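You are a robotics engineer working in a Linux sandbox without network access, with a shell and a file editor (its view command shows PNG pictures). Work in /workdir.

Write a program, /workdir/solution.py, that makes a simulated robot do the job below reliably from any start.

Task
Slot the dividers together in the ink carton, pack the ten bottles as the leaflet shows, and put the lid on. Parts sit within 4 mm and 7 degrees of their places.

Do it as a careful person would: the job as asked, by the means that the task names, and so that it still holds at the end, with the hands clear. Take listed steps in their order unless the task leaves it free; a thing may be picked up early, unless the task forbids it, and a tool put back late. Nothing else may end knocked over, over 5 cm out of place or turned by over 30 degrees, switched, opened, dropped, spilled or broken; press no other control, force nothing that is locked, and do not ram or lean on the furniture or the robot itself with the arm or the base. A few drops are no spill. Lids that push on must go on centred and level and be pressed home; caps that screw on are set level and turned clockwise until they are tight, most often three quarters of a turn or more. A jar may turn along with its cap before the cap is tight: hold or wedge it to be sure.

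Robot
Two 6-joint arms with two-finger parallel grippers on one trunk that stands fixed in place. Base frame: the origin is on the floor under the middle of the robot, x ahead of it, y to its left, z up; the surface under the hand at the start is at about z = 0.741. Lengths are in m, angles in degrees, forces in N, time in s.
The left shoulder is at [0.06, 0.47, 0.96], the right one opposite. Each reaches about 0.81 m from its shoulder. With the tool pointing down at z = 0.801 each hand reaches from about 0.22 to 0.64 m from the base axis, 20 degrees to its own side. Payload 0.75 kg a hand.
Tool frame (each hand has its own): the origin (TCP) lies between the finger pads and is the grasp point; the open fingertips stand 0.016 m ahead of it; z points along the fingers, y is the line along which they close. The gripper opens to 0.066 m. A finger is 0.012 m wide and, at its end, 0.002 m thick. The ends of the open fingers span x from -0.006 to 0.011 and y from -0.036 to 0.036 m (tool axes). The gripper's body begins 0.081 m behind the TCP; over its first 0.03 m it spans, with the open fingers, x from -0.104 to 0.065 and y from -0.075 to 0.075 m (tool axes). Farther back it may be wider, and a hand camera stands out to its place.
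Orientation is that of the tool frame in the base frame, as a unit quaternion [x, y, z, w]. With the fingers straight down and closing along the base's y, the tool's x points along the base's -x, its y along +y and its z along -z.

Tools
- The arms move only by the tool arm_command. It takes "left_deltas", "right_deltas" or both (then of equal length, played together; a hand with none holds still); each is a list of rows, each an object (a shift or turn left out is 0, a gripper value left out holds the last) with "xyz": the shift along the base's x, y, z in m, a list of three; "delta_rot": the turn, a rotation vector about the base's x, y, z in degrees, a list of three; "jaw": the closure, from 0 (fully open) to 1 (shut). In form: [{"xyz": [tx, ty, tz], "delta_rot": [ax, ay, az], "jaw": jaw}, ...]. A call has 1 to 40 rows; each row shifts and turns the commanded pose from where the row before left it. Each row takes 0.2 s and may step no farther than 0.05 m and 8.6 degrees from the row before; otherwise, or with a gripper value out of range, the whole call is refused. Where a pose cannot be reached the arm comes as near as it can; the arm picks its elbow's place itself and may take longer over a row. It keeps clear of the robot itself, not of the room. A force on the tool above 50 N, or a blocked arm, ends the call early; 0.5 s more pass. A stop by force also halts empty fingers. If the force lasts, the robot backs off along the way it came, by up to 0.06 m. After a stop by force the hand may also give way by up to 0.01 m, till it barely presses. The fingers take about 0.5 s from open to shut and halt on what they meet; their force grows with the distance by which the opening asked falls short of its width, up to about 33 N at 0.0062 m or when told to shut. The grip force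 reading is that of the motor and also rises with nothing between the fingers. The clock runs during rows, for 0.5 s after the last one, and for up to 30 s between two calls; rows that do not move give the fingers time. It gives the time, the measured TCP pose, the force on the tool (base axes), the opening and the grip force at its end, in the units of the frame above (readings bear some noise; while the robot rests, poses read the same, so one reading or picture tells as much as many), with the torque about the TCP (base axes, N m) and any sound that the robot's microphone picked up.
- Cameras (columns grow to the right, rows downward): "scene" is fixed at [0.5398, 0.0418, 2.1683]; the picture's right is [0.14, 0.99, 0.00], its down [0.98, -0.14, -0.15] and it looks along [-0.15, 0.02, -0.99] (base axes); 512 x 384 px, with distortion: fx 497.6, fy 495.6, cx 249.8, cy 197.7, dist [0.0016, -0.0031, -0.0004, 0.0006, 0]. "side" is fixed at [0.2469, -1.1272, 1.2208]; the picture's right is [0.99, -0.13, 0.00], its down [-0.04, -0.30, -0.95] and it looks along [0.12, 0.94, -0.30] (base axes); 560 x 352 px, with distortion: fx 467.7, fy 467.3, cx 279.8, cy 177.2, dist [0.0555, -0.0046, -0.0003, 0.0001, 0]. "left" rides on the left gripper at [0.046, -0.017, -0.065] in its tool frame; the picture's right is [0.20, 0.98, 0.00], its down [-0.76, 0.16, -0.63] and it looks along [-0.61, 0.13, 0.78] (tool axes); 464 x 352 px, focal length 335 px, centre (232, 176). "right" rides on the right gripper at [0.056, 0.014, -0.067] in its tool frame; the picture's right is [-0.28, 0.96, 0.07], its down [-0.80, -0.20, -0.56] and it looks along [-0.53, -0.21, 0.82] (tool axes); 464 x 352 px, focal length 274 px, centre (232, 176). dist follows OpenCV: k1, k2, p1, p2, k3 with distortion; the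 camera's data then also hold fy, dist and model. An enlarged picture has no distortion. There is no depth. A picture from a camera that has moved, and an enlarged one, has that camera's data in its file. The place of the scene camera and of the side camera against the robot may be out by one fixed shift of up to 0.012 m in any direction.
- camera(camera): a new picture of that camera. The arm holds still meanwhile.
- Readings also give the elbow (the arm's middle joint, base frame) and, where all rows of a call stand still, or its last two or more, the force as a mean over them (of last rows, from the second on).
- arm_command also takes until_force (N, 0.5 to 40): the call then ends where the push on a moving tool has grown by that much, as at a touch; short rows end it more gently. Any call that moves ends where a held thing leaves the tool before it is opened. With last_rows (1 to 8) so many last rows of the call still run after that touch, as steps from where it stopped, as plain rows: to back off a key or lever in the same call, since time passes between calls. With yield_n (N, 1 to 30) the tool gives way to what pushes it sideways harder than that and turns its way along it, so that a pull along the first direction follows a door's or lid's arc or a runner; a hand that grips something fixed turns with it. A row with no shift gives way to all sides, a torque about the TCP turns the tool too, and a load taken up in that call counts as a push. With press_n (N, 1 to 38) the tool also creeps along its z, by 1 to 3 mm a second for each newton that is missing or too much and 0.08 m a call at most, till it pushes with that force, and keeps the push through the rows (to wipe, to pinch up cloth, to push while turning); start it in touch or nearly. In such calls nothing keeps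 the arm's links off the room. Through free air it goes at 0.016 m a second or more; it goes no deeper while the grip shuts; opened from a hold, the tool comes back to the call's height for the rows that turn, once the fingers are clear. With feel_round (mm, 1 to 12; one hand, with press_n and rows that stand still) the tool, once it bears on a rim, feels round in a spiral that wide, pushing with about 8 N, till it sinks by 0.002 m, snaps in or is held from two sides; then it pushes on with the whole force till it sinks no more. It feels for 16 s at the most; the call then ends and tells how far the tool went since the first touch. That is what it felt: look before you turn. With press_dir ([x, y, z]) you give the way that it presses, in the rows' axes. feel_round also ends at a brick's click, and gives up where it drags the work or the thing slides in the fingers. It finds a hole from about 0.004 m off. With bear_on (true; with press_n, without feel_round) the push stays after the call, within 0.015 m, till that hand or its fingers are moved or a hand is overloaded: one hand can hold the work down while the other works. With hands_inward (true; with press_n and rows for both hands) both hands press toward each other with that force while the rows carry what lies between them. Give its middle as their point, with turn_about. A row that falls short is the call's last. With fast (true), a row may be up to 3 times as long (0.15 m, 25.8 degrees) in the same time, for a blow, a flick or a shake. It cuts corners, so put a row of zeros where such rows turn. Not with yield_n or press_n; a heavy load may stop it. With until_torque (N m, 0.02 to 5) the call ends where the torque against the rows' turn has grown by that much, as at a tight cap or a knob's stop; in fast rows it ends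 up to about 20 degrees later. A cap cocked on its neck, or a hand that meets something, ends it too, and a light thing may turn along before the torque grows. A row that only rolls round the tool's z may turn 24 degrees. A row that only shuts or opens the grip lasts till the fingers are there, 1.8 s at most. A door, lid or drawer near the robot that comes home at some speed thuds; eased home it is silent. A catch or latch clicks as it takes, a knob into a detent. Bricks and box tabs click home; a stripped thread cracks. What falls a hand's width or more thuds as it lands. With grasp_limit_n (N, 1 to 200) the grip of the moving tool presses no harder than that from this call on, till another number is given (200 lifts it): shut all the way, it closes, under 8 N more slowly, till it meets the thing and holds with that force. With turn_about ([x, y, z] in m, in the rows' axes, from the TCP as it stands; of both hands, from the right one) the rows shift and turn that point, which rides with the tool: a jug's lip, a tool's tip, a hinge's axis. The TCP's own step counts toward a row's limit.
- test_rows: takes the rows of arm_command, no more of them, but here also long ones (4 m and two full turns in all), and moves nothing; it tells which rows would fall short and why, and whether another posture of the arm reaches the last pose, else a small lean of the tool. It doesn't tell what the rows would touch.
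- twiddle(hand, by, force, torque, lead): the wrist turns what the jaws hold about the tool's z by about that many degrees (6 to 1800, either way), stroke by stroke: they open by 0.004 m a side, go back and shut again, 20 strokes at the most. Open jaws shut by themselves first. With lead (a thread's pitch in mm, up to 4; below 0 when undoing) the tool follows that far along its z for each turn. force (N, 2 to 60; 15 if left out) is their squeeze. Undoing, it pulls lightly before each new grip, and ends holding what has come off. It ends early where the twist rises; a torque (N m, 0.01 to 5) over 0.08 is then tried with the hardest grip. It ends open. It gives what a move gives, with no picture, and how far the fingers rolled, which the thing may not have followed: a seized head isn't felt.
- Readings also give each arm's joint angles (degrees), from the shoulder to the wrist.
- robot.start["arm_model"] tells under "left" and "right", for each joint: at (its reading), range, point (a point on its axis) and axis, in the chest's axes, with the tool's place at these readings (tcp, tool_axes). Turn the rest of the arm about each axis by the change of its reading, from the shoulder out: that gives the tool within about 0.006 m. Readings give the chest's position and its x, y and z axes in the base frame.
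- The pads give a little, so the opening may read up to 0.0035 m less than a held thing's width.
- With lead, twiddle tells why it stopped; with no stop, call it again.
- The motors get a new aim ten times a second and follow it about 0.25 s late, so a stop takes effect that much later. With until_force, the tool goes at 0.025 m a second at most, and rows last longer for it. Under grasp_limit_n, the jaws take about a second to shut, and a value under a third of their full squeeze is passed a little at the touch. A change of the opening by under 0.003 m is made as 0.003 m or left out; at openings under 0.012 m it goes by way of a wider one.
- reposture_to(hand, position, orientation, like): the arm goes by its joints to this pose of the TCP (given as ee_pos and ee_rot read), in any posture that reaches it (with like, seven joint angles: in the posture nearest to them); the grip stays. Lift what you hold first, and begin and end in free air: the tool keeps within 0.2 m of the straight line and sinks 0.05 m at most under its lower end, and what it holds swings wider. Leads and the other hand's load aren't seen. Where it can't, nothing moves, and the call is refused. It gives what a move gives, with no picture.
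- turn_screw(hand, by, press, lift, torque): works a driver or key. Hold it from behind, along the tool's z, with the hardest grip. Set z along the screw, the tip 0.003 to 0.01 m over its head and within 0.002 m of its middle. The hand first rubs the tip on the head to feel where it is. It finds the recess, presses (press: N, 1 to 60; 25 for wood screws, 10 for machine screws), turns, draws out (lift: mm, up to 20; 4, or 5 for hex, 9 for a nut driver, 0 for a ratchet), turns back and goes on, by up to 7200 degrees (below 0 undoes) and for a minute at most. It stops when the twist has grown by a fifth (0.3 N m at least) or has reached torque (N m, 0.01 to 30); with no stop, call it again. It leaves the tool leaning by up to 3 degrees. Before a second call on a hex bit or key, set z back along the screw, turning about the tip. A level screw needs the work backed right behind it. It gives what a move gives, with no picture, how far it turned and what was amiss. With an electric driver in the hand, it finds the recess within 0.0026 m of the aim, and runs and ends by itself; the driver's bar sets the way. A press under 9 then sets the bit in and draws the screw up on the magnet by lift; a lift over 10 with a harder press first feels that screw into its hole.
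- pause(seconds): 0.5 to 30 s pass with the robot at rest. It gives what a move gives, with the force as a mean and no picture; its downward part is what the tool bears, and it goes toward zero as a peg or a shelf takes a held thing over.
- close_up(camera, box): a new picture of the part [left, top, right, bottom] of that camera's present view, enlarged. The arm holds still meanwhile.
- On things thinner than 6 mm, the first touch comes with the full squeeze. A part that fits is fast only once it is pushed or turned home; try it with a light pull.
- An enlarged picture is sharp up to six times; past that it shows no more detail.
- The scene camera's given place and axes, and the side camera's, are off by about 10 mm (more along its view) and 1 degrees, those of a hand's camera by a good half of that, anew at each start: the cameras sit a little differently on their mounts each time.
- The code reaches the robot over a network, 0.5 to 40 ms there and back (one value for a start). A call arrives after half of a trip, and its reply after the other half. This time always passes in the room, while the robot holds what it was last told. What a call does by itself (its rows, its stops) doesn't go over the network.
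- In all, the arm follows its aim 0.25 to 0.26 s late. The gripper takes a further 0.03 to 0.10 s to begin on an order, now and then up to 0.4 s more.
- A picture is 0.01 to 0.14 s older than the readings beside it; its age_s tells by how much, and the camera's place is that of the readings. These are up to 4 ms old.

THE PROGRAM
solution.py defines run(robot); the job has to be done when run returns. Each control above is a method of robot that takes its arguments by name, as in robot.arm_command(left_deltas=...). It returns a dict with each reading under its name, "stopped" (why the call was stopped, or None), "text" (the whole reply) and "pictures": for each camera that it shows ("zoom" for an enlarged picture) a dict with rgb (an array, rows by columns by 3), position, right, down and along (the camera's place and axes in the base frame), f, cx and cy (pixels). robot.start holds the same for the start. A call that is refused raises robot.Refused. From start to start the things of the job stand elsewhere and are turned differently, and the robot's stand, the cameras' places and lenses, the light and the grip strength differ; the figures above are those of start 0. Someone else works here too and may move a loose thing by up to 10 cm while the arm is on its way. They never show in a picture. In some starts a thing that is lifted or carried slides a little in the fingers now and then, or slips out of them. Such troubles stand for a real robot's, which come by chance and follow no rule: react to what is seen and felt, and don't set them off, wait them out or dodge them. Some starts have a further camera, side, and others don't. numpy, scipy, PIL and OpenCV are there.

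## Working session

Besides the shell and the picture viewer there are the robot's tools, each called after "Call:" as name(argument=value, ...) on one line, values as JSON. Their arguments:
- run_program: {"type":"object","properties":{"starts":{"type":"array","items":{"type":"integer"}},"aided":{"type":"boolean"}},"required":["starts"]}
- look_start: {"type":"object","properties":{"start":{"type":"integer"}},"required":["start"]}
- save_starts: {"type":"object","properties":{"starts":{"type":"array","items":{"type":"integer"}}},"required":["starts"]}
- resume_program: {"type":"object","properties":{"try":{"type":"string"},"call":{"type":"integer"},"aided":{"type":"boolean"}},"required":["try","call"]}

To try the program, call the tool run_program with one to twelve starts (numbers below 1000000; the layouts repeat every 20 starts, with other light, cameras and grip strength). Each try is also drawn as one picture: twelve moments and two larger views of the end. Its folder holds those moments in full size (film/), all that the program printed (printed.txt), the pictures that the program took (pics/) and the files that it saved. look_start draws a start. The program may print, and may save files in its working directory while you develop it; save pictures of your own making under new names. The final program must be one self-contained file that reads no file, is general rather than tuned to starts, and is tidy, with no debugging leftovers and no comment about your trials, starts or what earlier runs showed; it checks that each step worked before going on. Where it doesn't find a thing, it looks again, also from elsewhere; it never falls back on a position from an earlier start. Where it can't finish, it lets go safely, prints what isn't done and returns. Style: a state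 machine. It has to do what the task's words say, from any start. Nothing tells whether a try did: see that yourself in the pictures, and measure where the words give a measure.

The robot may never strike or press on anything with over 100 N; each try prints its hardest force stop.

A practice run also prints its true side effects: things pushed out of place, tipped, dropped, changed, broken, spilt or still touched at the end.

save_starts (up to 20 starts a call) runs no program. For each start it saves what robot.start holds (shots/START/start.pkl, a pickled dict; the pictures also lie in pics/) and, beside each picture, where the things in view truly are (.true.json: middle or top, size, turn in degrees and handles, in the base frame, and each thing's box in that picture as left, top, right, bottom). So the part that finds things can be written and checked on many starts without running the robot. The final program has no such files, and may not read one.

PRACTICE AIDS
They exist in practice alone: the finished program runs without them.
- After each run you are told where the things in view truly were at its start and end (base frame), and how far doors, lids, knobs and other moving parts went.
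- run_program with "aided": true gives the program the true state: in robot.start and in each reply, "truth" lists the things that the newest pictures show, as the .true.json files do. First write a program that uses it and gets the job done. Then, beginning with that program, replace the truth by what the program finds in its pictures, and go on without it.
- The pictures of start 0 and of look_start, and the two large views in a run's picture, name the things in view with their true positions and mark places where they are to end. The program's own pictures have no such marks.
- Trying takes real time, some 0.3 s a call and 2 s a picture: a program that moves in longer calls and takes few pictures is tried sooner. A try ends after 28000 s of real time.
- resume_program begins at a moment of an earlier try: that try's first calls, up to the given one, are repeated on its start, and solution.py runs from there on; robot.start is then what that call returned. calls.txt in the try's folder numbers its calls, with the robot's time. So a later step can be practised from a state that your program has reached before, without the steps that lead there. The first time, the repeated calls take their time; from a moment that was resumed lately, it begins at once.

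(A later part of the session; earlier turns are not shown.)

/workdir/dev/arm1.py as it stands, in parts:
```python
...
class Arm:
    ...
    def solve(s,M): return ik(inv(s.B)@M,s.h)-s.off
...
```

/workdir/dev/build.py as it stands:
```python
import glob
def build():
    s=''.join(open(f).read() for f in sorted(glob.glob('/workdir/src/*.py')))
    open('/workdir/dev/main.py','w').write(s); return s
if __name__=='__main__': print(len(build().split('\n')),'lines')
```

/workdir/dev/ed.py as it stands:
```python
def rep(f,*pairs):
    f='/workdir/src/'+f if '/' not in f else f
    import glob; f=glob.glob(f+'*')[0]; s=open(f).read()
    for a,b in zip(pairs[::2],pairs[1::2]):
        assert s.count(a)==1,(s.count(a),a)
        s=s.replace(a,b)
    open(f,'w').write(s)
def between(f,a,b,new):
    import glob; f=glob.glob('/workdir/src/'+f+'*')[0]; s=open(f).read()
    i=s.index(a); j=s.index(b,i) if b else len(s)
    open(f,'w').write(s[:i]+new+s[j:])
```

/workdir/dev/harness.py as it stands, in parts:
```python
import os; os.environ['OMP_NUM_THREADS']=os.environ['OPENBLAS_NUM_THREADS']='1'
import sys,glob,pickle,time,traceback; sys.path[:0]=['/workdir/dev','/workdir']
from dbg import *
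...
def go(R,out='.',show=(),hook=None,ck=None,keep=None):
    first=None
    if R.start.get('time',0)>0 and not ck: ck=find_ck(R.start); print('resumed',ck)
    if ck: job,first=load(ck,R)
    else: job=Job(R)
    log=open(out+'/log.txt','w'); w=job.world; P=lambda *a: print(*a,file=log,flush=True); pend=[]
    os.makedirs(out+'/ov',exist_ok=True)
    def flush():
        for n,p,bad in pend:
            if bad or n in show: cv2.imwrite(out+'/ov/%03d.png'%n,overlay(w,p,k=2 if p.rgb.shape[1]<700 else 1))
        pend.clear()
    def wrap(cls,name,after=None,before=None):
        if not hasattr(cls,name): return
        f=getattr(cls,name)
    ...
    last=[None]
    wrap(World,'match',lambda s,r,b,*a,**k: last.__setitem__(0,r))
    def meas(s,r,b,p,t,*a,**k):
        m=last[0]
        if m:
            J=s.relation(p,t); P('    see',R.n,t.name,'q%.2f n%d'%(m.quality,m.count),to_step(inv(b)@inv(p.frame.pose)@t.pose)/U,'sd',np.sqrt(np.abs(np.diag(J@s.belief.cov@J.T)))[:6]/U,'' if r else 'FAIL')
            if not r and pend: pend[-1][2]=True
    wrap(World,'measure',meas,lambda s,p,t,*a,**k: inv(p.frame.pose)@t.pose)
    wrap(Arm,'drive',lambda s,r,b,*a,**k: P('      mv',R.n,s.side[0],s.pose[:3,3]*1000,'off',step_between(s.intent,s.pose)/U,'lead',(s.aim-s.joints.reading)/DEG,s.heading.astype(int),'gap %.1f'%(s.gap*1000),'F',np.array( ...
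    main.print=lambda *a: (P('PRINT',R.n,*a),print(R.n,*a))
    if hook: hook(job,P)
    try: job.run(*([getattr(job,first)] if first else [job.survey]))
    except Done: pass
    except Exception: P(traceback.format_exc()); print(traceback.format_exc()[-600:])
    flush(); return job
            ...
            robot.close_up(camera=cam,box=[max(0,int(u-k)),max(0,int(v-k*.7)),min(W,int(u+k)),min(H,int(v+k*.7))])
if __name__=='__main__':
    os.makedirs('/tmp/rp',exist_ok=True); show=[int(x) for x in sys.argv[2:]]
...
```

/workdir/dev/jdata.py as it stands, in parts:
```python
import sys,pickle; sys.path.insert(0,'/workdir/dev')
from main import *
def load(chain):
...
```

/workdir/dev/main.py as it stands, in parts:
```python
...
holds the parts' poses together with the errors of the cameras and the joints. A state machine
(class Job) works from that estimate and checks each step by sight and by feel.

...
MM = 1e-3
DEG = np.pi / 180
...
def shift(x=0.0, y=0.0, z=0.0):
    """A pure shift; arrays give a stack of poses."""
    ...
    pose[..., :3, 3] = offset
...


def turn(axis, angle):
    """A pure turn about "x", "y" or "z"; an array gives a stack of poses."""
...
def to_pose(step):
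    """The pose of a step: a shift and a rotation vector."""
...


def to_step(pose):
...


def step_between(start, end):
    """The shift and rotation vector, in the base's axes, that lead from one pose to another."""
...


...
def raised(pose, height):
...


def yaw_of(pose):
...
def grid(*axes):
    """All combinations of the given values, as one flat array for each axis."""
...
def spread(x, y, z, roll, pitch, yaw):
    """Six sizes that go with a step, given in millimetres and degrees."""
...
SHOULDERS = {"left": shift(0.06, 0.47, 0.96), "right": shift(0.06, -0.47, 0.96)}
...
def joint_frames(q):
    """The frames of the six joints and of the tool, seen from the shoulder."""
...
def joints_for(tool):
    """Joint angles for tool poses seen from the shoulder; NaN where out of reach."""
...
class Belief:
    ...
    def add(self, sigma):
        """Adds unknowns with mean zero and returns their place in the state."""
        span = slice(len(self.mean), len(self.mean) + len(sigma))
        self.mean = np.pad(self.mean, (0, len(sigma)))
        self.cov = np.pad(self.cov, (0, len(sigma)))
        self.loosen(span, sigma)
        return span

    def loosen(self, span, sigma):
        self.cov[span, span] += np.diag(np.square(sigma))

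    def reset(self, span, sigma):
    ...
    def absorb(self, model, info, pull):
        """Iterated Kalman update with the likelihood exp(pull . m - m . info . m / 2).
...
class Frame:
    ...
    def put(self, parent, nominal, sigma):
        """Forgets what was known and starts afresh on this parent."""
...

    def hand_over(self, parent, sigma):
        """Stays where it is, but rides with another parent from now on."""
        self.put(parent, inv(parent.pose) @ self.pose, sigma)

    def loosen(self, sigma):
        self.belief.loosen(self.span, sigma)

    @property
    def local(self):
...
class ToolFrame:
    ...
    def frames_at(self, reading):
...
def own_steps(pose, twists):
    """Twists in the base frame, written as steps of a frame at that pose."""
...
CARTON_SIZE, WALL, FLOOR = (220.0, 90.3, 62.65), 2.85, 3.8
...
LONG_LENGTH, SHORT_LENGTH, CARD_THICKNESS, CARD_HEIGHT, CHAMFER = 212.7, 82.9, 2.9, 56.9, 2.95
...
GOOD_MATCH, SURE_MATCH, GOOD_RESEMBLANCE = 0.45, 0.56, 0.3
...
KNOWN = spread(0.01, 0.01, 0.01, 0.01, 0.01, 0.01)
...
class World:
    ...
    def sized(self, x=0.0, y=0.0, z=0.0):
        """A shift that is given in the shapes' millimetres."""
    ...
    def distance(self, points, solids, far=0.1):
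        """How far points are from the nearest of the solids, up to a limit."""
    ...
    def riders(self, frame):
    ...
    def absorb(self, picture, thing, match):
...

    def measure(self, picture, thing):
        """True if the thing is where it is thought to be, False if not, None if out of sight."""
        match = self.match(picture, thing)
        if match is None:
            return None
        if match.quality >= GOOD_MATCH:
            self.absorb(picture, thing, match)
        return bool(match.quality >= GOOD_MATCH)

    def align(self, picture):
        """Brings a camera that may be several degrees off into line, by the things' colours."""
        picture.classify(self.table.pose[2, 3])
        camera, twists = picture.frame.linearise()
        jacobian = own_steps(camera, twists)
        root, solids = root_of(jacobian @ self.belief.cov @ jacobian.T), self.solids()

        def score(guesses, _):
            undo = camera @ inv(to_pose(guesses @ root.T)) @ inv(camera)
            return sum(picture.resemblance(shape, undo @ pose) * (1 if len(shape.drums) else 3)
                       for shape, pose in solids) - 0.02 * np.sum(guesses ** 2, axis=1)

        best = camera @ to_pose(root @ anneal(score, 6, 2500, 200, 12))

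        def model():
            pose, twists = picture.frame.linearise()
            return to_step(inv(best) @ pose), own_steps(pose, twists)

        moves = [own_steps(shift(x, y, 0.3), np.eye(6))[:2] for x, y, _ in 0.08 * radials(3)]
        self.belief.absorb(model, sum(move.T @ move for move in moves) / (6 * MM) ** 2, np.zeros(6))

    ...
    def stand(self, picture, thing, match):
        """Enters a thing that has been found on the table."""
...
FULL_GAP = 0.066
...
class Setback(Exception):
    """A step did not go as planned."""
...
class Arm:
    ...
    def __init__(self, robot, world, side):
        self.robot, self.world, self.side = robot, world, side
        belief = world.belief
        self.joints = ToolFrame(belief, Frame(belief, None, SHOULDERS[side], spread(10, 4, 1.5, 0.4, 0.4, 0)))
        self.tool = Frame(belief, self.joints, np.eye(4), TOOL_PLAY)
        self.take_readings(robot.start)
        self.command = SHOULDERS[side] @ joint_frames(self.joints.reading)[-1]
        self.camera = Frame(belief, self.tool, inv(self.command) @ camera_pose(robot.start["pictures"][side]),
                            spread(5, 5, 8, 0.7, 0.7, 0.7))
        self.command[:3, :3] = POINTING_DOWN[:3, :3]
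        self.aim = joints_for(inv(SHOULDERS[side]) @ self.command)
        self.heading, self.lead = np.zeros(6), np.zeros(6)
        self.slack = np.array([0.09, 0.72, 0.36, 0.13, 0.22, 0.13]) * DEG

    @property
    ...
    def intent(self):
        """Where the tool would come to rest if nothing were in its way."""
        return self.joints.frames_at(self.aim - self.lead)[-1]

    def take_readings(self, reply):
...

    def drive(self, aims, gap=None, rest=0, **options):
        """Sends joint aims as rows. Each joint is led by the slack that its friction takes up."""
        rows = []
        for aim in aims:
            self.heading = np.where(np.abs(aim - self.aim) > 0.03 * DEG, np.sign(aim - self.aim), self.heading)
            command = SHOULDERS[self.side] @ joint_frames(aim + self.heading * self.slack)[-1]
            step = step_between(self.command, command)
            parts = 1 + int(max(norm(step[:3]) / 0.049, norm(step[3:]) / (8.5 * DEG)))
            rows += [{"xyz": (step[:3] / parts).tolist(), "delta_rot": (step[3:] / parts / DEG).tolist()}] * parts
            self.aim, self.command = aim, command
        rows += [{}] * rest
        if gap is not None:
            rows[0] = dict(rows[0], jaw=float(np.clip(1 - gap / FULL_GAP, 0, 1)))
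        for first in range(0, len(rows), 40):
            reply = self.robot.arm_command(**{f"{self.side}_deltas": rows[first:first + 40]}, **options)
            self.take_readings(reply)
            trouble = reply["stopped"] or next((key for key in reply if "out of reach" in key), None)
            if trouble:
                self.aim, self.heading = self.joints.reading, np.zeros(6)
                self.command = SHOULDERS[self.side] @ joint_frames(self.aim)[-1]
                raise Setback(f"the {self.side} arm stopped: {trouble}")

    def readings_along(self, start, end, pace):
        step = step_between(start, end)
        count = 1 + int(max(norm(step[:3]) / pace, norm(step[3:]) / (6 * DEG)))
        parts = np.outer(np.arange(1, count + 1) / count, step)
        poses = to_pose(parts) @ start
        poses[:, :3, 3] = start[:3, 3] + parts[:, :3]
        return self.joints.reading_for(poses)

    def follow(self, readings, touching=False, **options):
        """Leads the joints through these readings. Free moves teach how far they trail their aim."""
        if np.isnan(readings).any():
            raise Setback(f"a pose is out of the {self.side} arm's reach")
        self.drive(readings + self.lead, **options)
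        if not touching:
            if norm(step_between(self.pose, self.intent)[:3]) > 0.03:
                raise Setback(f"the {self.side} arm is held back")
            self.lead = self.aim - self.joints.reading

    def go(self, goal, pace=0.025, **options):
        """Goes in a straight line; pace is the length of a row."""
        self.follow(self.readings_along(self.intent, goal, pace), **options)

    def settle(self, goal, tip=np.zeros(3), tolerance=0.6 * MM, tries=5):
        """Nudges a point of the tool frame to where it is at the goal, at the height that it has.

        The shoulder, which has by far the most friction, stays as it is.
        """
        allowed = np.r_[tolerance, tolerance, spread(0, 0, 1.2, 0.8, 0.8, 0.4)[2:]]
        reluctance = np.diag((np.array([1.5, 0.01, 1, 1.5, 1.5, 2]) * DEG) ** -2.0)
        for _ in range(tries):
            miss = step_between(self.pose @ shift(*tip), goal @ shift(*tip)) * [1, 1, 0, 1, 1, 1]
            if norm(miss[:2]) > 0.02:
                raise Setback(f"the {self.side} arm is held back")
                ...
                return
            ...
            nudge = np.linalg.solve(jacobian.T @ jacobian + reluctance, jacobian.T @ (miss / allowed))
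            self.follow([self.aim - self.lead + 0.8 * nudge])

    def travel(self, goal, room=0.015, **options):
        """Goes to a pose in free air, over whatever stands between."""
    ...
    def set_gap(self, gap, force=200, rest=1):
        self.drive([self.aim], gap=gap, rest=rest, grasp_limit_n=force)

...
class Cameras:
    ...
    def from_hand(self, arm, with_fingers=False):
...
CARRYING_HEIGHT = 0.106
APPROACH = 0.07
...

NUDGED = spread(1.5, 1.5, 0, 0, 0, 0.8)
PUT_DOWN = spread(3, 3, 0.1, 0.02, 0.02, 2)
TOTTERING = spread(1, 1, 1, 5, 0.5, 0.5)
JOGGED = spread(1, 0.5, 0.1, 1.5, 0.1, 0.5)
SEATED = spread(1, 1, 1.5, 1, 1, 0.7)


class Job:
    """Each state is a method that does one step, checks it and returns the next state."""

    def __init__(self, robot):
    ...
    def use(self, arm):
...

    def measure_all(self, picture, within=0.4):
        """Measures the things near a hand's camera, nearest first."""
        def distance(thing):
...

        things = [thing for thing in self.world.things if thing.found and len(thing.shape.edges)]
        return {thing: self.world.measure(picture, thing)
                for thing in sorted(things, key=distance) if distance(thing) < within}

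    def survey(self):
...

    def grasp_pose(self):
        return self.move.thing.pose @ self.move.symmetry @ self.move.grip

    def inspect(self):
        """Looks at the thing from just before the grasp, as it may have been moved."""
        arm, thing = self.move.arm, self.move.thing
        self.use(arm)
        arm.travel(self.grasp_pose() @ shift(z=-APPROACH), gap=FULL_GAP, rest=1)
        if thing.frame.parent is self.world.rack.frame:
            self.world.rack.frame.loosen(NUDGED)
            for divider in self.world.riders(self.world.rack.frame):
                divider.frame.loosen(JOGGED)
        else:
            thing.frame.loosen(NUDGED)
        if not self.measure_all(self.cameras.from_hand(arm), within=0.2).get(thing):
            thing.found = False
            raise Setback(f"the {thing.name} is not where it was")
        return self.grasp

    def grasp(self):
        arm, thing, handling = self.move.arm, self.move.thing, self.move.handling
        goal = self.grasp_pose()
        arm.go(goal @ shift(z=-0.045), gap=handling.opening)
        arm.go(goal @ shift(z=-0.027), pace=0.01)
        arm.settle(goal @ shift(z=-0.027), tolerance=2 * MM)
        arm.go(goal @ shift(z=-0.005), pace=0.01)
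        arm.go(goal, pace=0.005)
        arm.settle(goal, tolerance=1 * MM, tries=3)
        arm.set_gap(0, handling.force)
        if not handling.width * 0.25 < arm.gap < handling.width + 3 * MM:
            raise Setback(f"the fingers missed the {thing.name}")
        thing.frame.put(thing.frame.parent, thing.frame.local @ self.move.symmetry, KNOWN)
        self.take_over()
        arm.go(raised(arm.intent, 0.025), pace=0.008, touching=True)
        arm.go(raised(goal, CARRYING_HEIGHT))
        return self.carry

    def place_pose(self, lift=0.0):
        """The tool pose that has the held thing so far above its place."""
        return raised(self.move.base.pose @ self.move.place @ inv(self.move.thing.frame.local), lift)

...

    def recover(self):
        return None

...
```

```bash
cd /workdir && export OMP_NUM_THREADS=1 && python3 - <<'E'
import sys; sys.path.insert(0,'dev')
from jdata import *
np.set_printoptions(precision=1,suppress=True,linewidth=200,floatmode='fixed',sign=' ')
D=pickle.load(open('/tmp/D101.pkl','rb'))
for a,d in zip(D,D[1:]):
    if 457<=d['n']<=497: print(d['n'],len(d['Q'])-1,'%.1f'%(d['t']-a['t']),'dc',(d['Q'][-1]-d['Q'][0]),'dq',(d['raw']-a['raw']),'e',(d['Q'][-1]-d['raw']))
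E
grep -n "0.05 \|sag" -r dev/*.py | head -0; ls dev runs
```

```text
457 12 3.0 dc [-13.5  39.3 -62.9   0.9  25.3  -3.6] dq [-13.2  37.6 -62.8   0.6  25.4  -3.0] e [-0.4 -0.5  0.0  0.0 -0.3 -0.3]
458 4 1.3 dc [-0.3  1.0  4.5  0.1 -5.2 -0.5] dq [-0.5  1.7  2.2  0.2 -3.7 -0.7] e [-0.2 -1.2  2.4 -0.1 -1.9 -0.2]
460 3 1.2 dc [ 0.1 -2.1  4.2  0.4 -4.2 -0.4] dq [ 0.0  0.0  5.0  0.3 -4.8  0.0] e [-0.1 -3.3  1.5 -0.0 -1.2 -0.6]
461 1 0.7 dc [ 0.3  0.0  0.0  0.0 -0.7 -0.3] dq [ 0.1 -0.1  0.1  0.0 -0.1 -0.2] e [ 0.0 -3.2  1.5  0.0 -1.9 -0.7]
462 1 0.8 dc [-0.2  0.0  0.0  0.0 -0.6 -0.2] dq [ 0.0  0.0  0.0  0.2 -1.0 -0.6] e [-0.2 -3.2  1.5 -0.2 -1.5 -0.3]
463 1 0.7 dc [-0.1 -0.0 -0.0 -0.3  0.6  0.5] dq [ 0.0  0.0  0.0 -0.2  0.2  0.3] e [-0.3 -3.2  1.5 -0.3 -1.1 -0.2]
464 1 0.7 dc [-0.1  1.6  0.2  0.4 -0.8 -0.0] dq [ 0.0  0.1  0.3 -0.1 -0.6  0.1] e [-0.3 -1.7  1.4  0.2 -1.3 -0.3]
465 4 1.3 dc [ 0.0  1.1  1.4  0.0 -2.4 -0.1] dq [-0.1  0.0  1.8  0.2 -2.7  0.0] e [-0.2 -0.6  0.9  0.1 -1.0 -0.4]
466 7 1.9 dc [-0.0 -4.5 -7.6 -0.1 10.4  0.4] dq [ 0.0 -1.6 -7.5  0.1 10.2  0.1] e [-0.3 -3.5  0.8 -0.2 -0.8 -0.1]
467 3 1.1 dc [ 0.0  1.8  3.8 -0.4 -3.9 -0.0] dq [ 0.0  0.0  2.6 -0.4 -3.0  0.0] e [-0.2 -1.7  2.0 -0.2 -1.7 -0.1]
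469 4 1.5 dc [-0.0  1.0  1.9  0.7 -2.5 -0.4] dq [ 0.0  0.0  2.4  0.2 -2.9  0.0] e [-0.3 -0.7  1.5  0.3 -1.3 -0.6]
470 1 0.7 dc [-0.0  0.0 -0.0  0.1  0.7 -0.1] dq [ 0.0  0.0  0.6  0.1 -0.1 -0.2] e [-0.3 -0.7  0.9  0.3 -0.5 -0.5]
471 1 0.8 dc [-0.0  0.0  0.0  0.1 -0.7 -0.0] dq [-0.1  0.3 -0.2  0.3  0.2 -0.2] e [-0.2 -1.0  1.1  0.1 -1.4 -0.3]
472 1 0.8 dc [-0.0  0.0  0.0 -0.4 -0.4  0.3] dq [ 0.0  0.0  0.0  0.0 -0.6  0.2] e [-0.2 -1.0  1.1 -0.3 -1.2 -0.2]
473 1 0.7 dc [-0.0  0.0 -0.0 -0.1  0.6 -0.3] dq [ 0.0  0.0  0.0 -0.2  0.2  0.0] e [-0.2 -1.0  1.1 -0.2 -0.8 -0.5]
474 3 1.1 dc [ 0.0  1.5  0.0  0.0 -1.5 -0.1] dq [ 0.0  0.8  0.2 -0.1 -1.5  0.0] e [-0.2 -0.3  0.9 -0.1 -0.8 -0.6]
475 5 1.5 dc [-0.0 -3.4 -6.3 -0.1  8.0  0.6] dq [ 0.0 -0.5 -5.7  0.0  7.8  0.0] e [-0.2 -3.3  0.4 -0.2 -0.6 -0.1]
476 2 0.9 dc [ 0.0 -0.1  3.6  0.3 -3.9  0.1] dq [ 0.0 -0.2  2.6  0.1 -3.3  0.1] e [-0.2 -3.2  1.4  0.1 -1.1 -0.1]
478 4 1.5 dc [ 0.0  2.3  1.5  0.1 -2.0 -0.4] dq [ 0.0  0.0  2.0  0.0 -2.4  0.0] e [-0.2 -0.9  0.8  0.1 -0.7 -0.5]
479 1 0.7 dc [-0.0  0.0 -0.0  0.0  0.7 -0.2] dq [ 0.0  0.0  0.1  0.2  0.5 -0.5] e [-0.2 -0.9  0.7 -0.0 -0.5 -0.2]
480 1 0.7 dc [-0.0  0.0  0.0 -0.3 -0.6  0.5] dq [ 0.0  0.0  0.0 -0.1  0.0  0.2] e [-0.3 -0.9  0.7 -0.3 -1.2  0.1]
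481 1 0.7 dc [ 0.0  0.0  0.0 -0.0 -0.2  0.1] dq [ 0.0  0.0  0.0  0.0 -0.1  0.0] e [-0.2 -0.9  0.7 -0.3 -1.2  0.2]
482 4 1.4 dc [ 0.0  1.4  0.9  0.0 -2.1  0.0] dq [-0.1  0.8  0.5  0.0 -2.4  0.0] e [-0.1 -0.3  1.2 -0.3 -0.9  0.2]
483 5 1.5 dc [-0.0 -3.4 -6.3 -0.1  8.0  0.3] dq [ 0.0 -0.5 -5.6 -0.4  7.8  0.4] e [-0.1 -3.2  0.5  0.0 -0.7  0.1]
484 2 0.9 dc [ 0.3 -0.2  4.0  0.6 -3.9 -0.5] dq [ 0.0 -0.3  3.0  0.4 -3.1  0.1] e [ 0.1 -3.2  1.5  0.2 -1.5 -0.4]
486 4 1.6 dc [ 0.1  2.4  1.0 -0.0 -1.9 -0.4] dq [ 0.1  0.1  1.5  0.1 -2.6 -0.4] e [ 0.1 -0.8  1.0  0.1 -0.8 -0.5]
487 1 0.8 dc [-0.0 -0.0 -0.8 -0.3  1.1 -0.0] dq [ 0.1  0.1 -0.1 -0.2  0.9  0.0] e [-0.0 -0.9  0.3 -0.0 -0.6 -0.5]
488 1 0.7 dc [-0.2  0.0  0.0  0.0 -0.5  0.0] dq [ 0.0  0.0 -0.5  0.0  0.3  0.0] e [-0.3 -0.9  0.8 -0.0 -1.4 -0.5]
489 1 0.7 dc [-0.1  0.0 -0.0  0.0  0.6  0.3] dq [ 0.0  0.0 -0.1 -0.1  0.0  0.0] e [-0.3 -0.9  0.9  0.1 -0.8 -0.2]
490 1 0.8 dc [-0.1  0.0 -0.0  0.3  0.2  0.1] dq [ 0.0  0.0  0.0  0.1  0.0  0.2] e [-0.4 -0.9  0.9  0.3 -0.5 -0.3]
491 1 0.7 dc [-0.1  0.0 -0.0  0.0  0.2 -0.4] dq [ 0.0  0.0  0.0  0.1  0.7  0.0] e [-0.4 -0.9  0.9  0.3 -1.0 -0.7]
492 5 1.5 dc [-0.1  1.4  2.4 -0.0 -3.6 -0.3] dq [-0.2  0.9  2.3  0.1 -3.6 -0.3] e [-0.3 -0.4  1.0  0.1 -1.0 -0.6]
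493 4 1.3 dc [ 0.0  1.0  1.4  0.0 -2.4 -0.1] dq [-0.1  1.2  1.1  0.0 -2.2 -0.2] e [-0.2 -0.6  1.2  0.2 -1.2 -0.6]
494 4 1.3 dc [ 0.0  1.4  1.2  0.1 -2.6 -0.1] dq [ 0.0  1.1  1.7  0.1 -3.0 -0.2] e [-0.2 -0.3  0.8  0.1 -0.9 -0.5]
495 4 1.3 dc [ 0.0  1.0  0.6  0.0 -1.6 -0.1] dq [ 0.0  1.2  0.3  0.0 -1.4  0.0] e [-0.2 -0.5  1.1  0.2 -1.1 -0.6]
496 1 0.8 dc [ 0.0  0.2  0.1  0.0 -0.2 -0.0] dq [ 0.0  0.1  0.2  0.1 -0.5 -0.1] e [-0.2 -0.4  1.0  0.1 -0.9 -0.5]
497 2 1.9 dc [ 0.0  0.0  0.0  0.0  0.0  0.0] dq [ 0.0  0.0  0.0  0.0  0.0  0.0] e [-0.2 -0.4  1.0  0.1 -0.9 -0.5]
dev:
__pycache__
arm1.py
build.py
dbg.py
ed.py
exp_aided1.py
harness.py
jdata.py
kin0.py
main.py
surveys.py
t2.py
t3.py
t_cal.py
t_detect.py
t_dims.py

runs:
002_start0
003_start13
004_start0
005_start0
005_start3
006_start0
006_start113
006_start22
006_start47
007_start22
007_start47
008_start47
009_start47
010_start100
010_start101
010_start102
010_start103
010_start105
010_start108
010_start109
010_start111
010_start114
010_start116
010_start117
010_start119
011_start47
012_start101
012_start114
012_start126
012_start47
013_start101
014_start101
015_start101
016_start101
017_start101
018_start101
```

```bash
cd /workdir && export OMP_NUM_THREADS=1 && which gcc cc clang; python3 -c "import numba" ; cat > dev/t_ik.py <<'E'
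import sys; sys.path.insert(0,'/workdir/dev')
from jdata import *
np.set_printoptions(precision=3,suppress=True,linewidth=200,floatmode='fixed',sign=' ')
D=[d for d in pickle.load(open('/tmp/D101.pkl','rb')) if d['s']=='left' and d['n']>60]
def fkj(q):
    F=joint_frames(q); ax=[f[:,:3,k] for f,k in zip(F,(2,1,1,0,1,0))]+[F[1][:,:3,2]]; pt=[f[:,:3,3] for f in F[:6]]+[F[1][:,:3,3]]
    ax=np.stack(ax,1); pt=np.stack(pt,1); T=F[-1]
    return T,np.concatenate([np.cross(ax,T[:,None,:3,3]-pt),ax],2).swapaxes(1,2)
def sim(w,lam,tp,tr,lock,sub,iters=25):
    N=len(w); q=np.tile(D[0]['Q'][0]*DEG,(N,1)); out=[]; W=np.concatenate([np.ones((N,3)),np.repeat(w[:,None],3,1)],1)
    for d in D:
        Q=d['Q']*DEG
        if len(Q)>6 and np.abs(Q[-6]-Q[0]).max()>5*DEG: Q=Q[-6:]; q=np.tile(Q[0],(N,1))
        for a,b in zip(Q,Q[1:]):
            for k in range(1,sub+1):
                G=joint_frames(a+(b-a)*k/sub)[-1]; act=np.arange(N)
                for it in range(iters):
                    T,J=fkj(q[act]); ep=G[:3,3]-T[:,:3,3]; R=G[:3,:3]@T[:,:3,:3].swapaxes(1,2); er=np.stack([R[:,2,1]-R[:,1,2],R[:,0,2]-R[:,2,0],R[:,1,0]-R[:,0,1]],1)/2
                    m=(norm(ep,axis=1)>tp[act])|(norm(er,axis=1)>tr[act])
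                    if not m.any(): break
                    act=act[m]; J=J[m]*W[act][:,:,None]; J[:,:,6]*=lock[act][:,None]; e=np.concatenate([ep,er],1)[m]*W[act]
                    q[act]+=(J.swapaxes(1,2)@np.linalg.solve(J@J.swapaxes(1,2)+lam[act][:,None,None]**2*np.eye(6),e[...,None]))[:,:6,0]
        out.append(q.copy())
    return np.array(out)/DEG
R=np.array([d['raw'] for d in D])
def score(A):
    e=np.diff(A-R[:,None],axis=0); return np.abs(e).clip(max=.8).mean(0)
if __name__=='__main__':
    print('exact',score(np.array([d['Q'][-1] for d in D])[:,None]))
    P=grid([.1,.2,.3,.5,1],[.01,.03,.05,.1],[.2e-3,.5e-3,1e-3,2e-3],[.005,.01,.02],[0,1])
    for sub in (1,2):
        S=score(sim(*P,sub))
        for key in ([4],[3,5]):
            for i in np.argsort(S[:,key].sum(1))[:5]: print(sub,[float(p[i]) for p in P],S[i])
E
time python3 dev/t_ik.py
```

```text
exact [[ 0.113  0.297  0.286  0.165  0.278  0.215]]
1 [0.2, 0.1, 0.0002, 0.005, 0.0] [ 0.115  0.309  0.274  0.158  0.250  0.204]
1 [0.2, 0.1, 0.0002, 0.01, 0.0] [ 0.115  0.309  0.274  0.158  0.250  0.204]
1 [0.2, 0.1, 0.0002, 0.02, 0.0] [ 0.115  0.309  0.274  0.158  0.250  0.204]
1 [0.2, 0.05, 0.0005, 0.005, 0.0] [ 0.112  0.310  0.269  0.163  0.250  0.206]
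1 [0.2, 0.05, 0.0005, 0.01, 0.0] [ 0.113  0.310  0.268  0.163  0.251  0.208]
1 [0.3, 0.1, 0.0005, 0.005, 0.0] [ 0.113  0.314  0.266  0.158  0.257  0.201]
1 [0.3, 0.1, 0.0005, 0.01, 0.0] [ 0.113  0.314  0.266  0.158  0.257  0.201]
1 [0.3, 0.1, 0.0005, 0.02, 0.0] [ 0.113  0.314  0.266  0.158  0.257  0.201]
1 [0.2, 0.03, 0.002, 0.005, 0.0] [ 0.110  0.316  0.284  0.159  0.271  0.201]
1 [0.2, 0.03, 0.001, 0.005, 0.0] [ 0.110  0.315  0.282  0.160  0.263  0.201]
2 [0.3, 0.1, 0.0005, 0.005, 0.0] [ 0.111  0.314  0.270  0.157  0.251  0.203]
2 [0.3, 0.1, 0.0005, 0.01, 0.0] [ 0.111  0.314  0.270  0.157  0.251  0.203]
2 [0.2, 0.1, 0.0002, 0.005, 0.0] [ 0.113  0.309  0.274  0.157  0.252  0.202]
2 [0.3, 0.1, 0.0005, 0.02, 0.0] [ 0.111  0.314  0.270  0.158  0.252  0.204]
2 [0.2, 0.1, 0.0002, 0.01, 0.0] [ 0.113  0.309  0.274  0.157  0.253  0.202]
2 [0.2, 0.05, 0.002, 0.005, 0.0] [ 0.113  0.314  0.280  0.155  0.271  0.203]
2 [0.2, 0.1, 0.0002, 0.01, 0.0] [ 0.113  0.309  0.274  0.157  0.253  0.202]
2 [0.2, 0.1, 0.0002, 0.02, 0.0] [ 0.113  0.309  0.274  0.157  0.253  0.202]
2 [0.2, 0.1, 0.0002, 0.005, 0.0] [ 0.113  0.309  0.274  0.157  0.252  0.202]
2 [0.3, 0.1, 0.0005, 0.005, 0.0] [ 0.111  0.314  0.270  0.157  0.251  0.203]which: no gcc in (/usr/local/sbin:/usr/local/bin:/usr/sbin:/usr/bin:/sbin:/bin)
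which: no cc in (/usr/local/sbin:/usr/local/bin:/usr/sbin:/usr/bin:/sbin:/bin)
which: no clang in (/usr/local/sbin:/usr/local/bin:/usr/sbin:/usr/bin:/sbin:/bin)
Traceback (most recent call last):
  File "<string>", line 1, in <module>
    import numba
ModuleNotFoundError: No module named 'numba'

real	0m7.766s
user	0m7.696s
sys	0m0.048s
```

```bash
cd /workdir/dev && python3 - <<'E'
from ed import *
rep('10','''    def hand_over(self, parent, sigma):
        """Stays where it is, but rides with another parent from now on."""
        self.put(parent, inv(parent.pose) @ self.pose, sigma)

    def loosen(self, sigma):
        self.belief.loosen(self.span, sigma)
''','''    def loosen(self, sigma, pivot=np.zeros(3)):
        """Allows for an unknown shift, and a turn about a point of the frame."""
        root = own_steps(shift(*-pivot), np.diag(sigma))
        self.belief.cov[self.span, self.span] += root @ root.T
''','''        self.loosen(span, sigma)
        return span

    def loosen(self, span, sigma):
        self.cov[span, span] += np.diag(np.square(sigma))
''','''        self.reset(span, sigma)
        return span
''','''= 0
        self.loosen(span, sigma)''','''= 0
        self.cov[span, span] = np.diag(np.square(sigma))''')
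between('40','    def measure(self','    def align(self','''    def measure(self, picture, thing, *doubts, pivot=np.zeros(3)):
        """True if the thing is about where it is thought to be, False if not, None if out of sight.

        The doubts, smallest first, are how far it may have moved since it was last seen. A larger
        one is taken only where it explains the picture clearly better.
        """
        cov, best, bar = self.belief.cov, None, GOOD_MATCH
        for doubt in doubts or [KNOWN]:
            self.belief.cov = cov.copy()
            thing.frame.loosen(doubt, pivot)
            match = self.match(picture, thing)
            if match and match.quality >= bar:
                best, bar = (match, self.belief.cov), match.quality + 0.08
            bar = max(bar, SURE_MATCH)
            if match is None or bar > 0.88:
                break
        self.belief.cov = best[1] if best else cov
        if best:
            self.absorb(picture, thing, best[0])
        return True if best else None if match is None else False

''')
rep('50','''        self.aim = joints_for(inv(SHOULDERS[side]) @ self.command)
        self.heading, self.lead = np.zeros(6), np.zeros(6)
        self.slack = np.array([0.09, 0.72, 0.36, 0.13, 0.22, 0.13]) * DEG
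''','''        self.wish = joints_for(inv(SHOULDERS[side]) @ self.command)
        self.heading, self.sag = np.zeros(6), np.array([0, -0.8, 0, 0, 0, 0]) * DEG
        self.slack = np.array([0.09, 0.9, 0.33, 0.13, 0.22, 0.13]) * DEG
''',"self.joints.frames_at(self.aim - self.lead)[-1]","self.joints.frames_at(self.wish)[-1]",
"self.follow([self.aim - self.lead + 0.8 * nudge])","self.follow([self.wish + 0.8 * nudge])",
"self.drive([self.aim], gap","self.drive([self.wish], gap")
between('50','    def drive(self','    def readings_along','''    def drive(self, wishes, gap=None, rest=0, **options):
        """Sends rows for the joint readings that are wished, allowing for each joint's sag and friction."""
        rows = []
        for wish in wishes:
            self.heading = np.where(np.abs(wish - self.wish) > 0.03 * DEG, np.sign(wish - self.wish), self.heading)
            command = SHOULDERS[self.side] @ joint_frames(wish + self.sag + self.heading * self.slack)[-1]
            step = step_between(self.command, command)
            parts = 1 + int(max(norm(step[:3]) / 0.049, norm(step[3:]) / (8.5 * DEG)))
            rows += [{"xyz": (step[:3] / parts).tolist(), "delta_rot": (step[3:] / parts / DEG).tolist()}] * parts
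            self.wish, self.command = wish, command
        rows += [{}] * rest
        if gap is not None:
            rows[0] = dict(rows[0], jaw=float(np.clip(1 - gap / FULL_GAP, 0, 1)))
        for first in range(0, len(rows), 40):
            reply = self.robot.arm_command(**{f"{self.side}_deltas": rows[first:first + 40]}, **options)
            self.take_readings(reply)
            trouble = reply["stopped"] or next((key for key in reply if "out of reach" in key), None)
            if trouble:
                self.wish, self.heading = self.joints.reading, np.zeros(6)
                self.command = SHOULDERS[self.side] @ joint_frames(self.wish)[-1]
                raise Setback(f"the {self.side} arm stopped: {trouble}")

    def learn(self, start, wishes):
        """Corrects sag and friction by how far a free move missed.

        The shoulder's friction is so large that each of its directions is learnt by itself.
        """
        miss, heading = self.wish - self.joints.reading, self.heading[1]
        one_way = np.all(np.diff(wishes[:, 1], prepend=start[1]) * heading > -0.03 * DEG)
        followed = one_way and (self.joints.reading - start)[1] * heading > 0.3 * DEG
        miss[1] *= 0.5 * (followed or miss[1] * heading > 0)
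        self.sag, self.wish = self.sag + miss, self.joints.reading
        self.slack[1] += miss[1] * heading

''')
between('50','        self.drive(readings + self.lead','    def go(self','''        start = self.joints.reading
        self.drive(readings, **options)
        if not touching:
            if norm(step_between(self.pose, self.intent)[:3]) > 0.03:
                raise Setback(f"the {self.side} arm is held back")
            self.learn(start, np.array(readings))

''')
between('70','NUDGED =','class Job','''NUDGED = spread(1.5, 1.5, 0, 0, 0, 0.8)
SHOVED = spread(7, 7, 0, 0, 0, 4)
JOGGED = spread(0.6, 0.5, 0.1, 1, 0.1, 0.7)
SEATED = spread(1, 1, 1.5, 1, 1, 0.7)
TOTTERING = spread(1, 1, 1, 5, 0.5, 0.5)
GRIPPED = spread(0.5, 0.3, 0.5, 0.5, 0.6, 0.4)
SLIPPED = spread(3, 0.3, 6, 1, 5, 0.5)


''')
rep('70','''    def measure_all(self, picture, within=0.4):''','''    def measure_all(self, picture):''',
'''        return {thing: self.world.measure(picture, thing)
                for thing in sorted(things, key=distance) if distance(thing) < within}
''','''        for thing in sorted(things, key=distance):
            if distance(thing) < 0.4:
                self.world.measure(picture, thing)

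    def measure_with_contents(self, picture, holder):
        """Measures a thing on the table and what stands in it; tells for each whether it is there."""
        world = self.world
        seen = {holder: world.measure(picture, holder, NUDGED, SHOVED)}
        for thing in world.riders(holder.frame) if seen[holder] is not False else ():
            seen[thing] = world.measure(picture, thing, JOGGED, 4 * JOGGED)
        return seen
''')
between('70','    def grasp_pose','    def recover','''    def grasp_pose(self):
        return self.move.thing.pose @ self.move.symmetry @ self.move.grip

    def inspect(self):
        """Looks at the thing from just before the grasp, as it may have been moved."""
        arm, thing, rack = self.move.arm, self.move.thing, self.world.rack
        self.use(arm)
        arm.travel(self.grasp_pose() @ shift(z=-APPROACH), gap=FULL_GAP, rest=1)
        holder = rack if thing.frame.parent is rack.frame else thing
        if not self.measure_with_contents(self.cameras.from_hand(arm), holder).get(thing):
            raise Setback(f"the {thing.name} is not where it was")
        return self.grasp

    def grasp(self):
        arm, thing, handling = self.move.arm, self.move.thing, self.move.handling
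        goal = self.grasp_pose()
        arm.go(goal @ shift(z=-0.045), gap=handling.opening)
        arm.go(goal @ shift(z=-0.027), pace=0.01)
        arm.settle(goal @ shift(z=-0.027), tolerance=2 * MM)
        arm.go(goal @ shift(z=-0.005), pace=0.01)
        arm.go(goal, pace=0.005)
        arm.settle(goal, tolerance=1 * MM, tries=3)
        self.grip(goal)
        arm.go(raised(arm.intent, 0.025), pace=0.008, touching=True)
        self.feel_load()
        arm.go(raised(goal, CARRYING_HEIGHT))
        return self.carry

    def grip(self, goal):
        """Shuts the fingers; the thing then rides with the hand, squared up between the pads."""
        move = self.move
        move.arm.set_gap(0, move.handling.force)
        miss = to_pose(to_step(inv(move.arm.pose) @ goal) * [1, 0, 1, 0, 1, 0])
        move.thing.frame.put(move.arm.tool, miss @ inv(move.grip), GRIPPED)
        self.feel_load()

    def is_holding(self):
        move = self.move
        return (move is not None and move.thing.frame.parent is move.arm.tool
                and move.handling.width / 4 < move.arm.gap < move.handling.width + 3 * MM)

    def feel_load(self):
        if not self.is_holding():
            raise Setback(f"the {self.move.thing.name} is not in the fingers")

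    def look_at_load(self):
        move = self.move
        self.feel_load()
        picture = self.cameras.from_hand(move.arm)
        if self.world.measure(picture, move.thing, GRIPPED, SLIPPED, pivot=move.grip[:3, 3]) is False:
            raise Setback(f"the {move.thing.name} does not sit in the fingers as it should")
        return picture

    def target(self):
        """Where the held thing is to go; a seat moves with the dividers that border it."""
        move, offset = self.move, np.zeros(3)
        top = (move.place @ self.world.sized(z=CARD_HEIGHT))[:, 3]
        for divider in self.world.dividers:
            frame = divider.frame
            if divider.seat is not None and frame.parent is move.base and abs(inv(frame.nominal)[1] @ top) < 0.03:
                offset += frame.nominal[:3, 1] * ((inv(frame.nominal) - inv(frame.local))[1] @ top) / 2
        return move.base.pose @ shift(*offset * (move.thing is not self.world.lid)) @ move.place

    def place_pose(self, lift=0.0):
        """The tool pose that has the held thing so far above its place."""
        return raised(self.target() @ inv(self.move.thing.frame.local), lift)

    def lift(self):
        return self.move.thing.pose[2, 3] - self.target()[2, 3]

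    def entry(self):
        """The lift at which the held thing meets the carton's rim."""
        if self.move.seat is None:
            return 0.0
        return CARTON_SIZE[2] * MM * self.world.scale - self.move.seat[2, 3]

    def is_in_place(self, tolerance):
        return np.all(np.abs(to_step(inv(self.move.base.pose @ self.move.place) @ self.move.thing.pose)) < tolerance)

    def carry(self):
        self.feel_load()
        self.move.arm.travel(self.place_pose(CARRYING_HEIGHT - self.move.place[2, 3]), room=0.008)
        return self.align

    def align(self):
        arm, thing, world = self.move.arm, self.move.thing, self.world
        self.look_at_load()
        arm.go(self.place_pose(self.entry() + 0.03), pace=0.01)
        arm.go(self.place_pose(self.entry() + 0.017), pace=0.007, rest=1)
        picture = self.look_at_load()
        if self.move.seat is not None:
            seen = self.measure_with_contents(picture, world.carton)
            if seen[world.carton] is False:
                raise Setback("the carton is not where it was")
        arm.go(self.place_pose(self.entry() + 0.005), pace=0.005)
        if self.move.seat is not None:
            arm.settle(self.place_pose(), thing.frame.local[:3, 3], tries=8)
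        return self.lower

    def lower(self):
        """Goes down in stages. An arm that trails its command and gains nothing is blocked."""
        arm, thing, entry = self.move.arm, self.move.thing, self.entry()
        stages = [lift for lift in (entry - 0.005, entry - 0.013, entry - 0.028, 0.012) if 0.006 < lift < entry]
        if thing is not self.world.long_divider:
            stages += [-0.001, -0.004, -0.008, -0.014, -0.022]
        for lift in sorted(stages, reverse=True):
            before = self.lift()
            arm.go(self.place_pose(lift), pace=0.003 if before > entry - 0.008 else 0.005, touching=True)
            self.feel_load()
            lag, stuck = self.lift() - lift, before - self.lift() < 1.5 * MM
            if self.lift() < (2.5 if stuck else 1.2) * MM:
                return self.release
            if lag > (0.008 if stuck else 0.016) + 0.004 * min(self.tries, 4) * (self.lift() < entry - 0.008):
                return self.back_off
        return self.stand_up if thing is self.world.long_divider else self.back_off

    def stand_up(self):
        """The long divider stands on its edge only if it is let go without any load on it.

        The fingers stay close on both sides until it is seen to stand.
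        """
        move, world = self.move, self.world
        arm, divider = move.arm, move.thing
        for lift in (0.0015, 0, -0.002, -0.005):
            arm.go(self.place_pose(lift), pace=0.003, touching=True)
            if self.lift() < 2.5 * MM:
                break
        else:
            return self.back_off
        arm.set_gap(0.014, rest=6)
        divider.frame.put(move.base, inv(move.base.pose) @ raised(divider.pose, -self.lift()), TOTTERING)
        if not self.measure_with_contents(self.cameras.from_hand(arm), world.carton).get(divider):
            raise Setback("the long divider is not between the fingers")
        if self.is_in_place(spread(2, 1.5, 2, 2.5, 1, 0.8)):
            return self.release
        self.grip(divider.pose @ move.grip)
        arm.go(self.place_pose(0.025), pace=0.01, touching=True)
        arm.go(self.place_pose(0.01), pace=0.005)
        self.tries += 1
        if self.tries > 12:
            raise Setback("the long divider does not stand")
        return self.stand_up

    def back_off(self):
        self.move.arm.go(self.place_pose(self.entry() + 0.045), pace=0.01)
        self.tries += 1
        if self.tries > 8:
            raise Setback(f"the {self.move.thing.name} does not go in")
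        return self.align

    def release(self):
        move = self.move
        arm, thing = move.arm, move.thing
        if thing is self.world.lid:
            arm.go(self.place_pose(-0.01), pace=0.004, touching=True)
            arm.go(self.place_pose(), pace=0.004, touching=True)
        arm.set_gap(move.handling.opening)
        if move.seat is None:
            pose = thing.pose
            thing.frame.put(move.base, shift(*pose[:2, 3]) @ turn("z", yaw_of(pose)), 2 * NUDGED + KNOWN)
        else:
            thing.frame.put(move.base, move.place, SEATED)
        arm.go(arm.pose @ shift(z=-0.03), pace=0.01)
        arm.go(arm.pose @ shift(z=0.03 - APPROACH), gap=FULL_GAP, rest=1)
        return self.verify

    def verify(self):
        move, world = self.move, self.world
        holder = move.thing if move.seat is None else world.carton
        if not self.measure_with_contents(self.cameras.from_hand(move.arm), holder).get(move.thing):
            raise Setback(f"the {move.thing.name} is not where it was put")
        move.thing.seat = move.seat
        self.carton_placed |= move.thing is world.carton
        return self.choose

''')
rep('/workdir/dev/harness.py',"(s.aim-s.joints.reading)/DEG,s.heading.astype(int)","(s.wish+s.sag+s.heading*s.slack-s.joints.reading)/DEG,''.join('-0+'[int(h)+1] for h in s.heading)",
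"    log=open(out+'/log.txt','w'); w=job.world; P=lambda *a: print(*a,file=log,flush=True)","    log=open(out+'/log.txt','w'); w=job.world; P=lambda *a: print(re.sub(r'(?<=\\S) +',' ',' '.join(map(str,a))).replace('[ ','[').replace('-0.0','0').replace('.0 ',' ').replace('.0]',']'),file=log,flush=True)","import sys,glob,","import sys,re,glob,")
E
python3 build.py
```

```text
1668 lines
```

Call:
run_program(starts=[113,102], aided=true)

```text
start 113: the program ran to its end; ended at 155 s after 68 calls; force stops 0; side effects: none; picture: runs/019_start113/film.png
truly, at the start (base frame, m): ink carton middle [0.392, 0.036, 0.78], turned -97.0 degrees; long divider middle [0.337, 0.302, 0.785], turned 78.0 degrees; short divider middle [0.197, 0.332, 0.785], turned 78.0 degrees; short divider middle [0.232, 0.325, 0.785], turned 78.0 degrees; short divider middle [0.267, 0.317, 0.785], turned 78.0 degrees; short divider middle [0.302, 0.31, 0.785], turned 78.0 degrees; ink bottle middle [0.351, -0.208, 0.791], turned 98.0 degrees; ink bottle middle [0.366, -0.4, 0.791], turned -11.0 degrees; ink bottle middle [0.54, -0.043, 0.791], turned -41.0 degrees; ink bottle middle [0.436, -0.159, 0.791], turned 4.0 degrees; ink bottle middle [0.463, -0.324, 0.791], turned 136.0 degrees; ink bottle middle [0.287, -0.267, 0.791], turned -45.0 degrees; ink bottle middle [0.407, -0.246, 0.791], turned -79.0 degrees; ink bottle middle [0.264, -0.008, 0.791], turned 32.0 degrees; ink bottle middle [0.455, -0.556, 0.791], turned 171.0 degrees; ink bottle middle [0.532, -0.204, 0.791], turned -142.0 degrees
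truly, at the end (base frame, m): ink carton middle [0.341, 0.078, 0.78], turned -15.0 degrees; long divider middle [0.337, 0.302, 0.785], turned 78.0 degrees; short divider middle [0.197, 0.332, 0.785], turned 78.0 degrees; short divider middle [0.232, 0.325, 0.785], turned 78.0 degrees; short divider middle [0.267, 0.317, 0.785], turned 78.0 degrees; short divider middle [0.302, 0.31, 0.785], turned 78.0 degrees; ink bottle middle [0.351, -0.208, 0.791], turned 98.0 degrees; ink bottle middle [0.366, -0.4, 0.791], turned -11.0 degrees; ink bottle middle [0.54, -0.043, 0.791], turned -41.0 degrees; ink bottle middle [0.436, -0.159, 0.791], turned 4.0 degrees; ink bottle middle [0.463, -0.324, 0.791], turned 136.0 degrees; ink bottle middle [0.287, -0.267, 0.791], turned -45.0 degrees; ink bottle middle [0.407, -0.246, 0.791], turned -79.0 degrees; ink bottle middle [0.264, -0.008, 0.791], turned 32.0 degrees; ink bottle middle [0.455, -0.556, 0.791], turned 171.0 degrees; ink bottle middle [0.532, -0.204, 0.791], turned -142.0 degrees
66 Setback: no long divider is within reach.
packed 0 cpu 10

start 102: the program ran to its end; ended at 549 s after 419 calls; force stops 0; side effects: ic ink is still touched; picture: runs/019_start102/film.png
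truly, at the start (base frame, m): ink carton middle [0.409, 0.069, 0.774], turned -111.0 degrees; long divider middle [0.37, 0.396, 0.779], turned 113.0 degrees; short divider middle [0.238, 0.34, 0.779], turned 112.0 degrees; short divider middle [0.271, 0.354, 0.779], turned 113.0 degrees; short divider middle [0.304, 0.368, 0.779], turned 113.0 degrees; short divider middle [0.337, 0.382, 0.779], turned 113.0 degrees; ink bottle middle [0.412, -0.17, 0.785], turned -10.0 degrees; ink bottle middle [0.475, -0.305, 0.785], turned -176.0 degrees; ink bottle middle [0.267, -0.402, 0.785], turned 58.0 degrees; ink bottle middle [0.252, -0.115, 0.785], turned -37.0 degrees; ink bottle middle [0.249, 0.149, 0.785], turned 111.0 degrees; ink bottle middle [0.349, -0.146, 0.785], turned 51.0 degrees; ink bottle middle [0.494, -0.051, 0.785], turned 115.0 degrees; ink bottle middle [0.3, 0.047, 0.785], turned 96.0 degrees; ink bottle middle [0.291, -0.258, 0.785], turned 119.0 degrees; ink bottle middle [0.221, 0.032, 0.785], turned -168.0 degrees
truly, at the end (base frame, m): ink carton middle [0.329, 0.061, 0.774], turned -123.0 degrees; long divider middle [0.341, 0.053, 0.748], turned 57.0 degrees; short divider middle [0.301, 0.018, 0.759], turned -33.0 degrees; short divider middle [0.325, 0.054, 0.754], turned -34.0 degrees; short divider middle [0.282, -0.011, 0.77], turned -33.0 degrees; short divider middle [0.358, 0.105, 0.777], turned 123.0 degrees; ink bottle middle [0.412, -0.17, 0.785], turned -10.0 degrees; ink bottle middle [0.475, -0.305, 0.785], turned -176.0 degrees; ink bottle middle [0.267, -0.402, 0.785], turned 58.0 degrees; ink bottle middle [0.252, -0.115, 0.785], turned -37.0 degrees; ink bottle middle [0.249, 0.149, 0.785], turned 111.0 degrees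; ink bottle middle [0.349, -0.146, 0.785], turned 51.0 degrees; ink bottle middle [0.391, 0.11, 0.894], turned 141.0 degrees; ink bottle middle [0.332, 0.242, 0.785], turned 116.0 degrees; ink bottle middle [0.291, -0.258, 0.785], turned 119.0 degrees; ink bottle middle [0.221, 0.032, 0.785], turned -168.0 degrees
417 Setback: the red bottle does not go in.
packed 5 cpu 21
```

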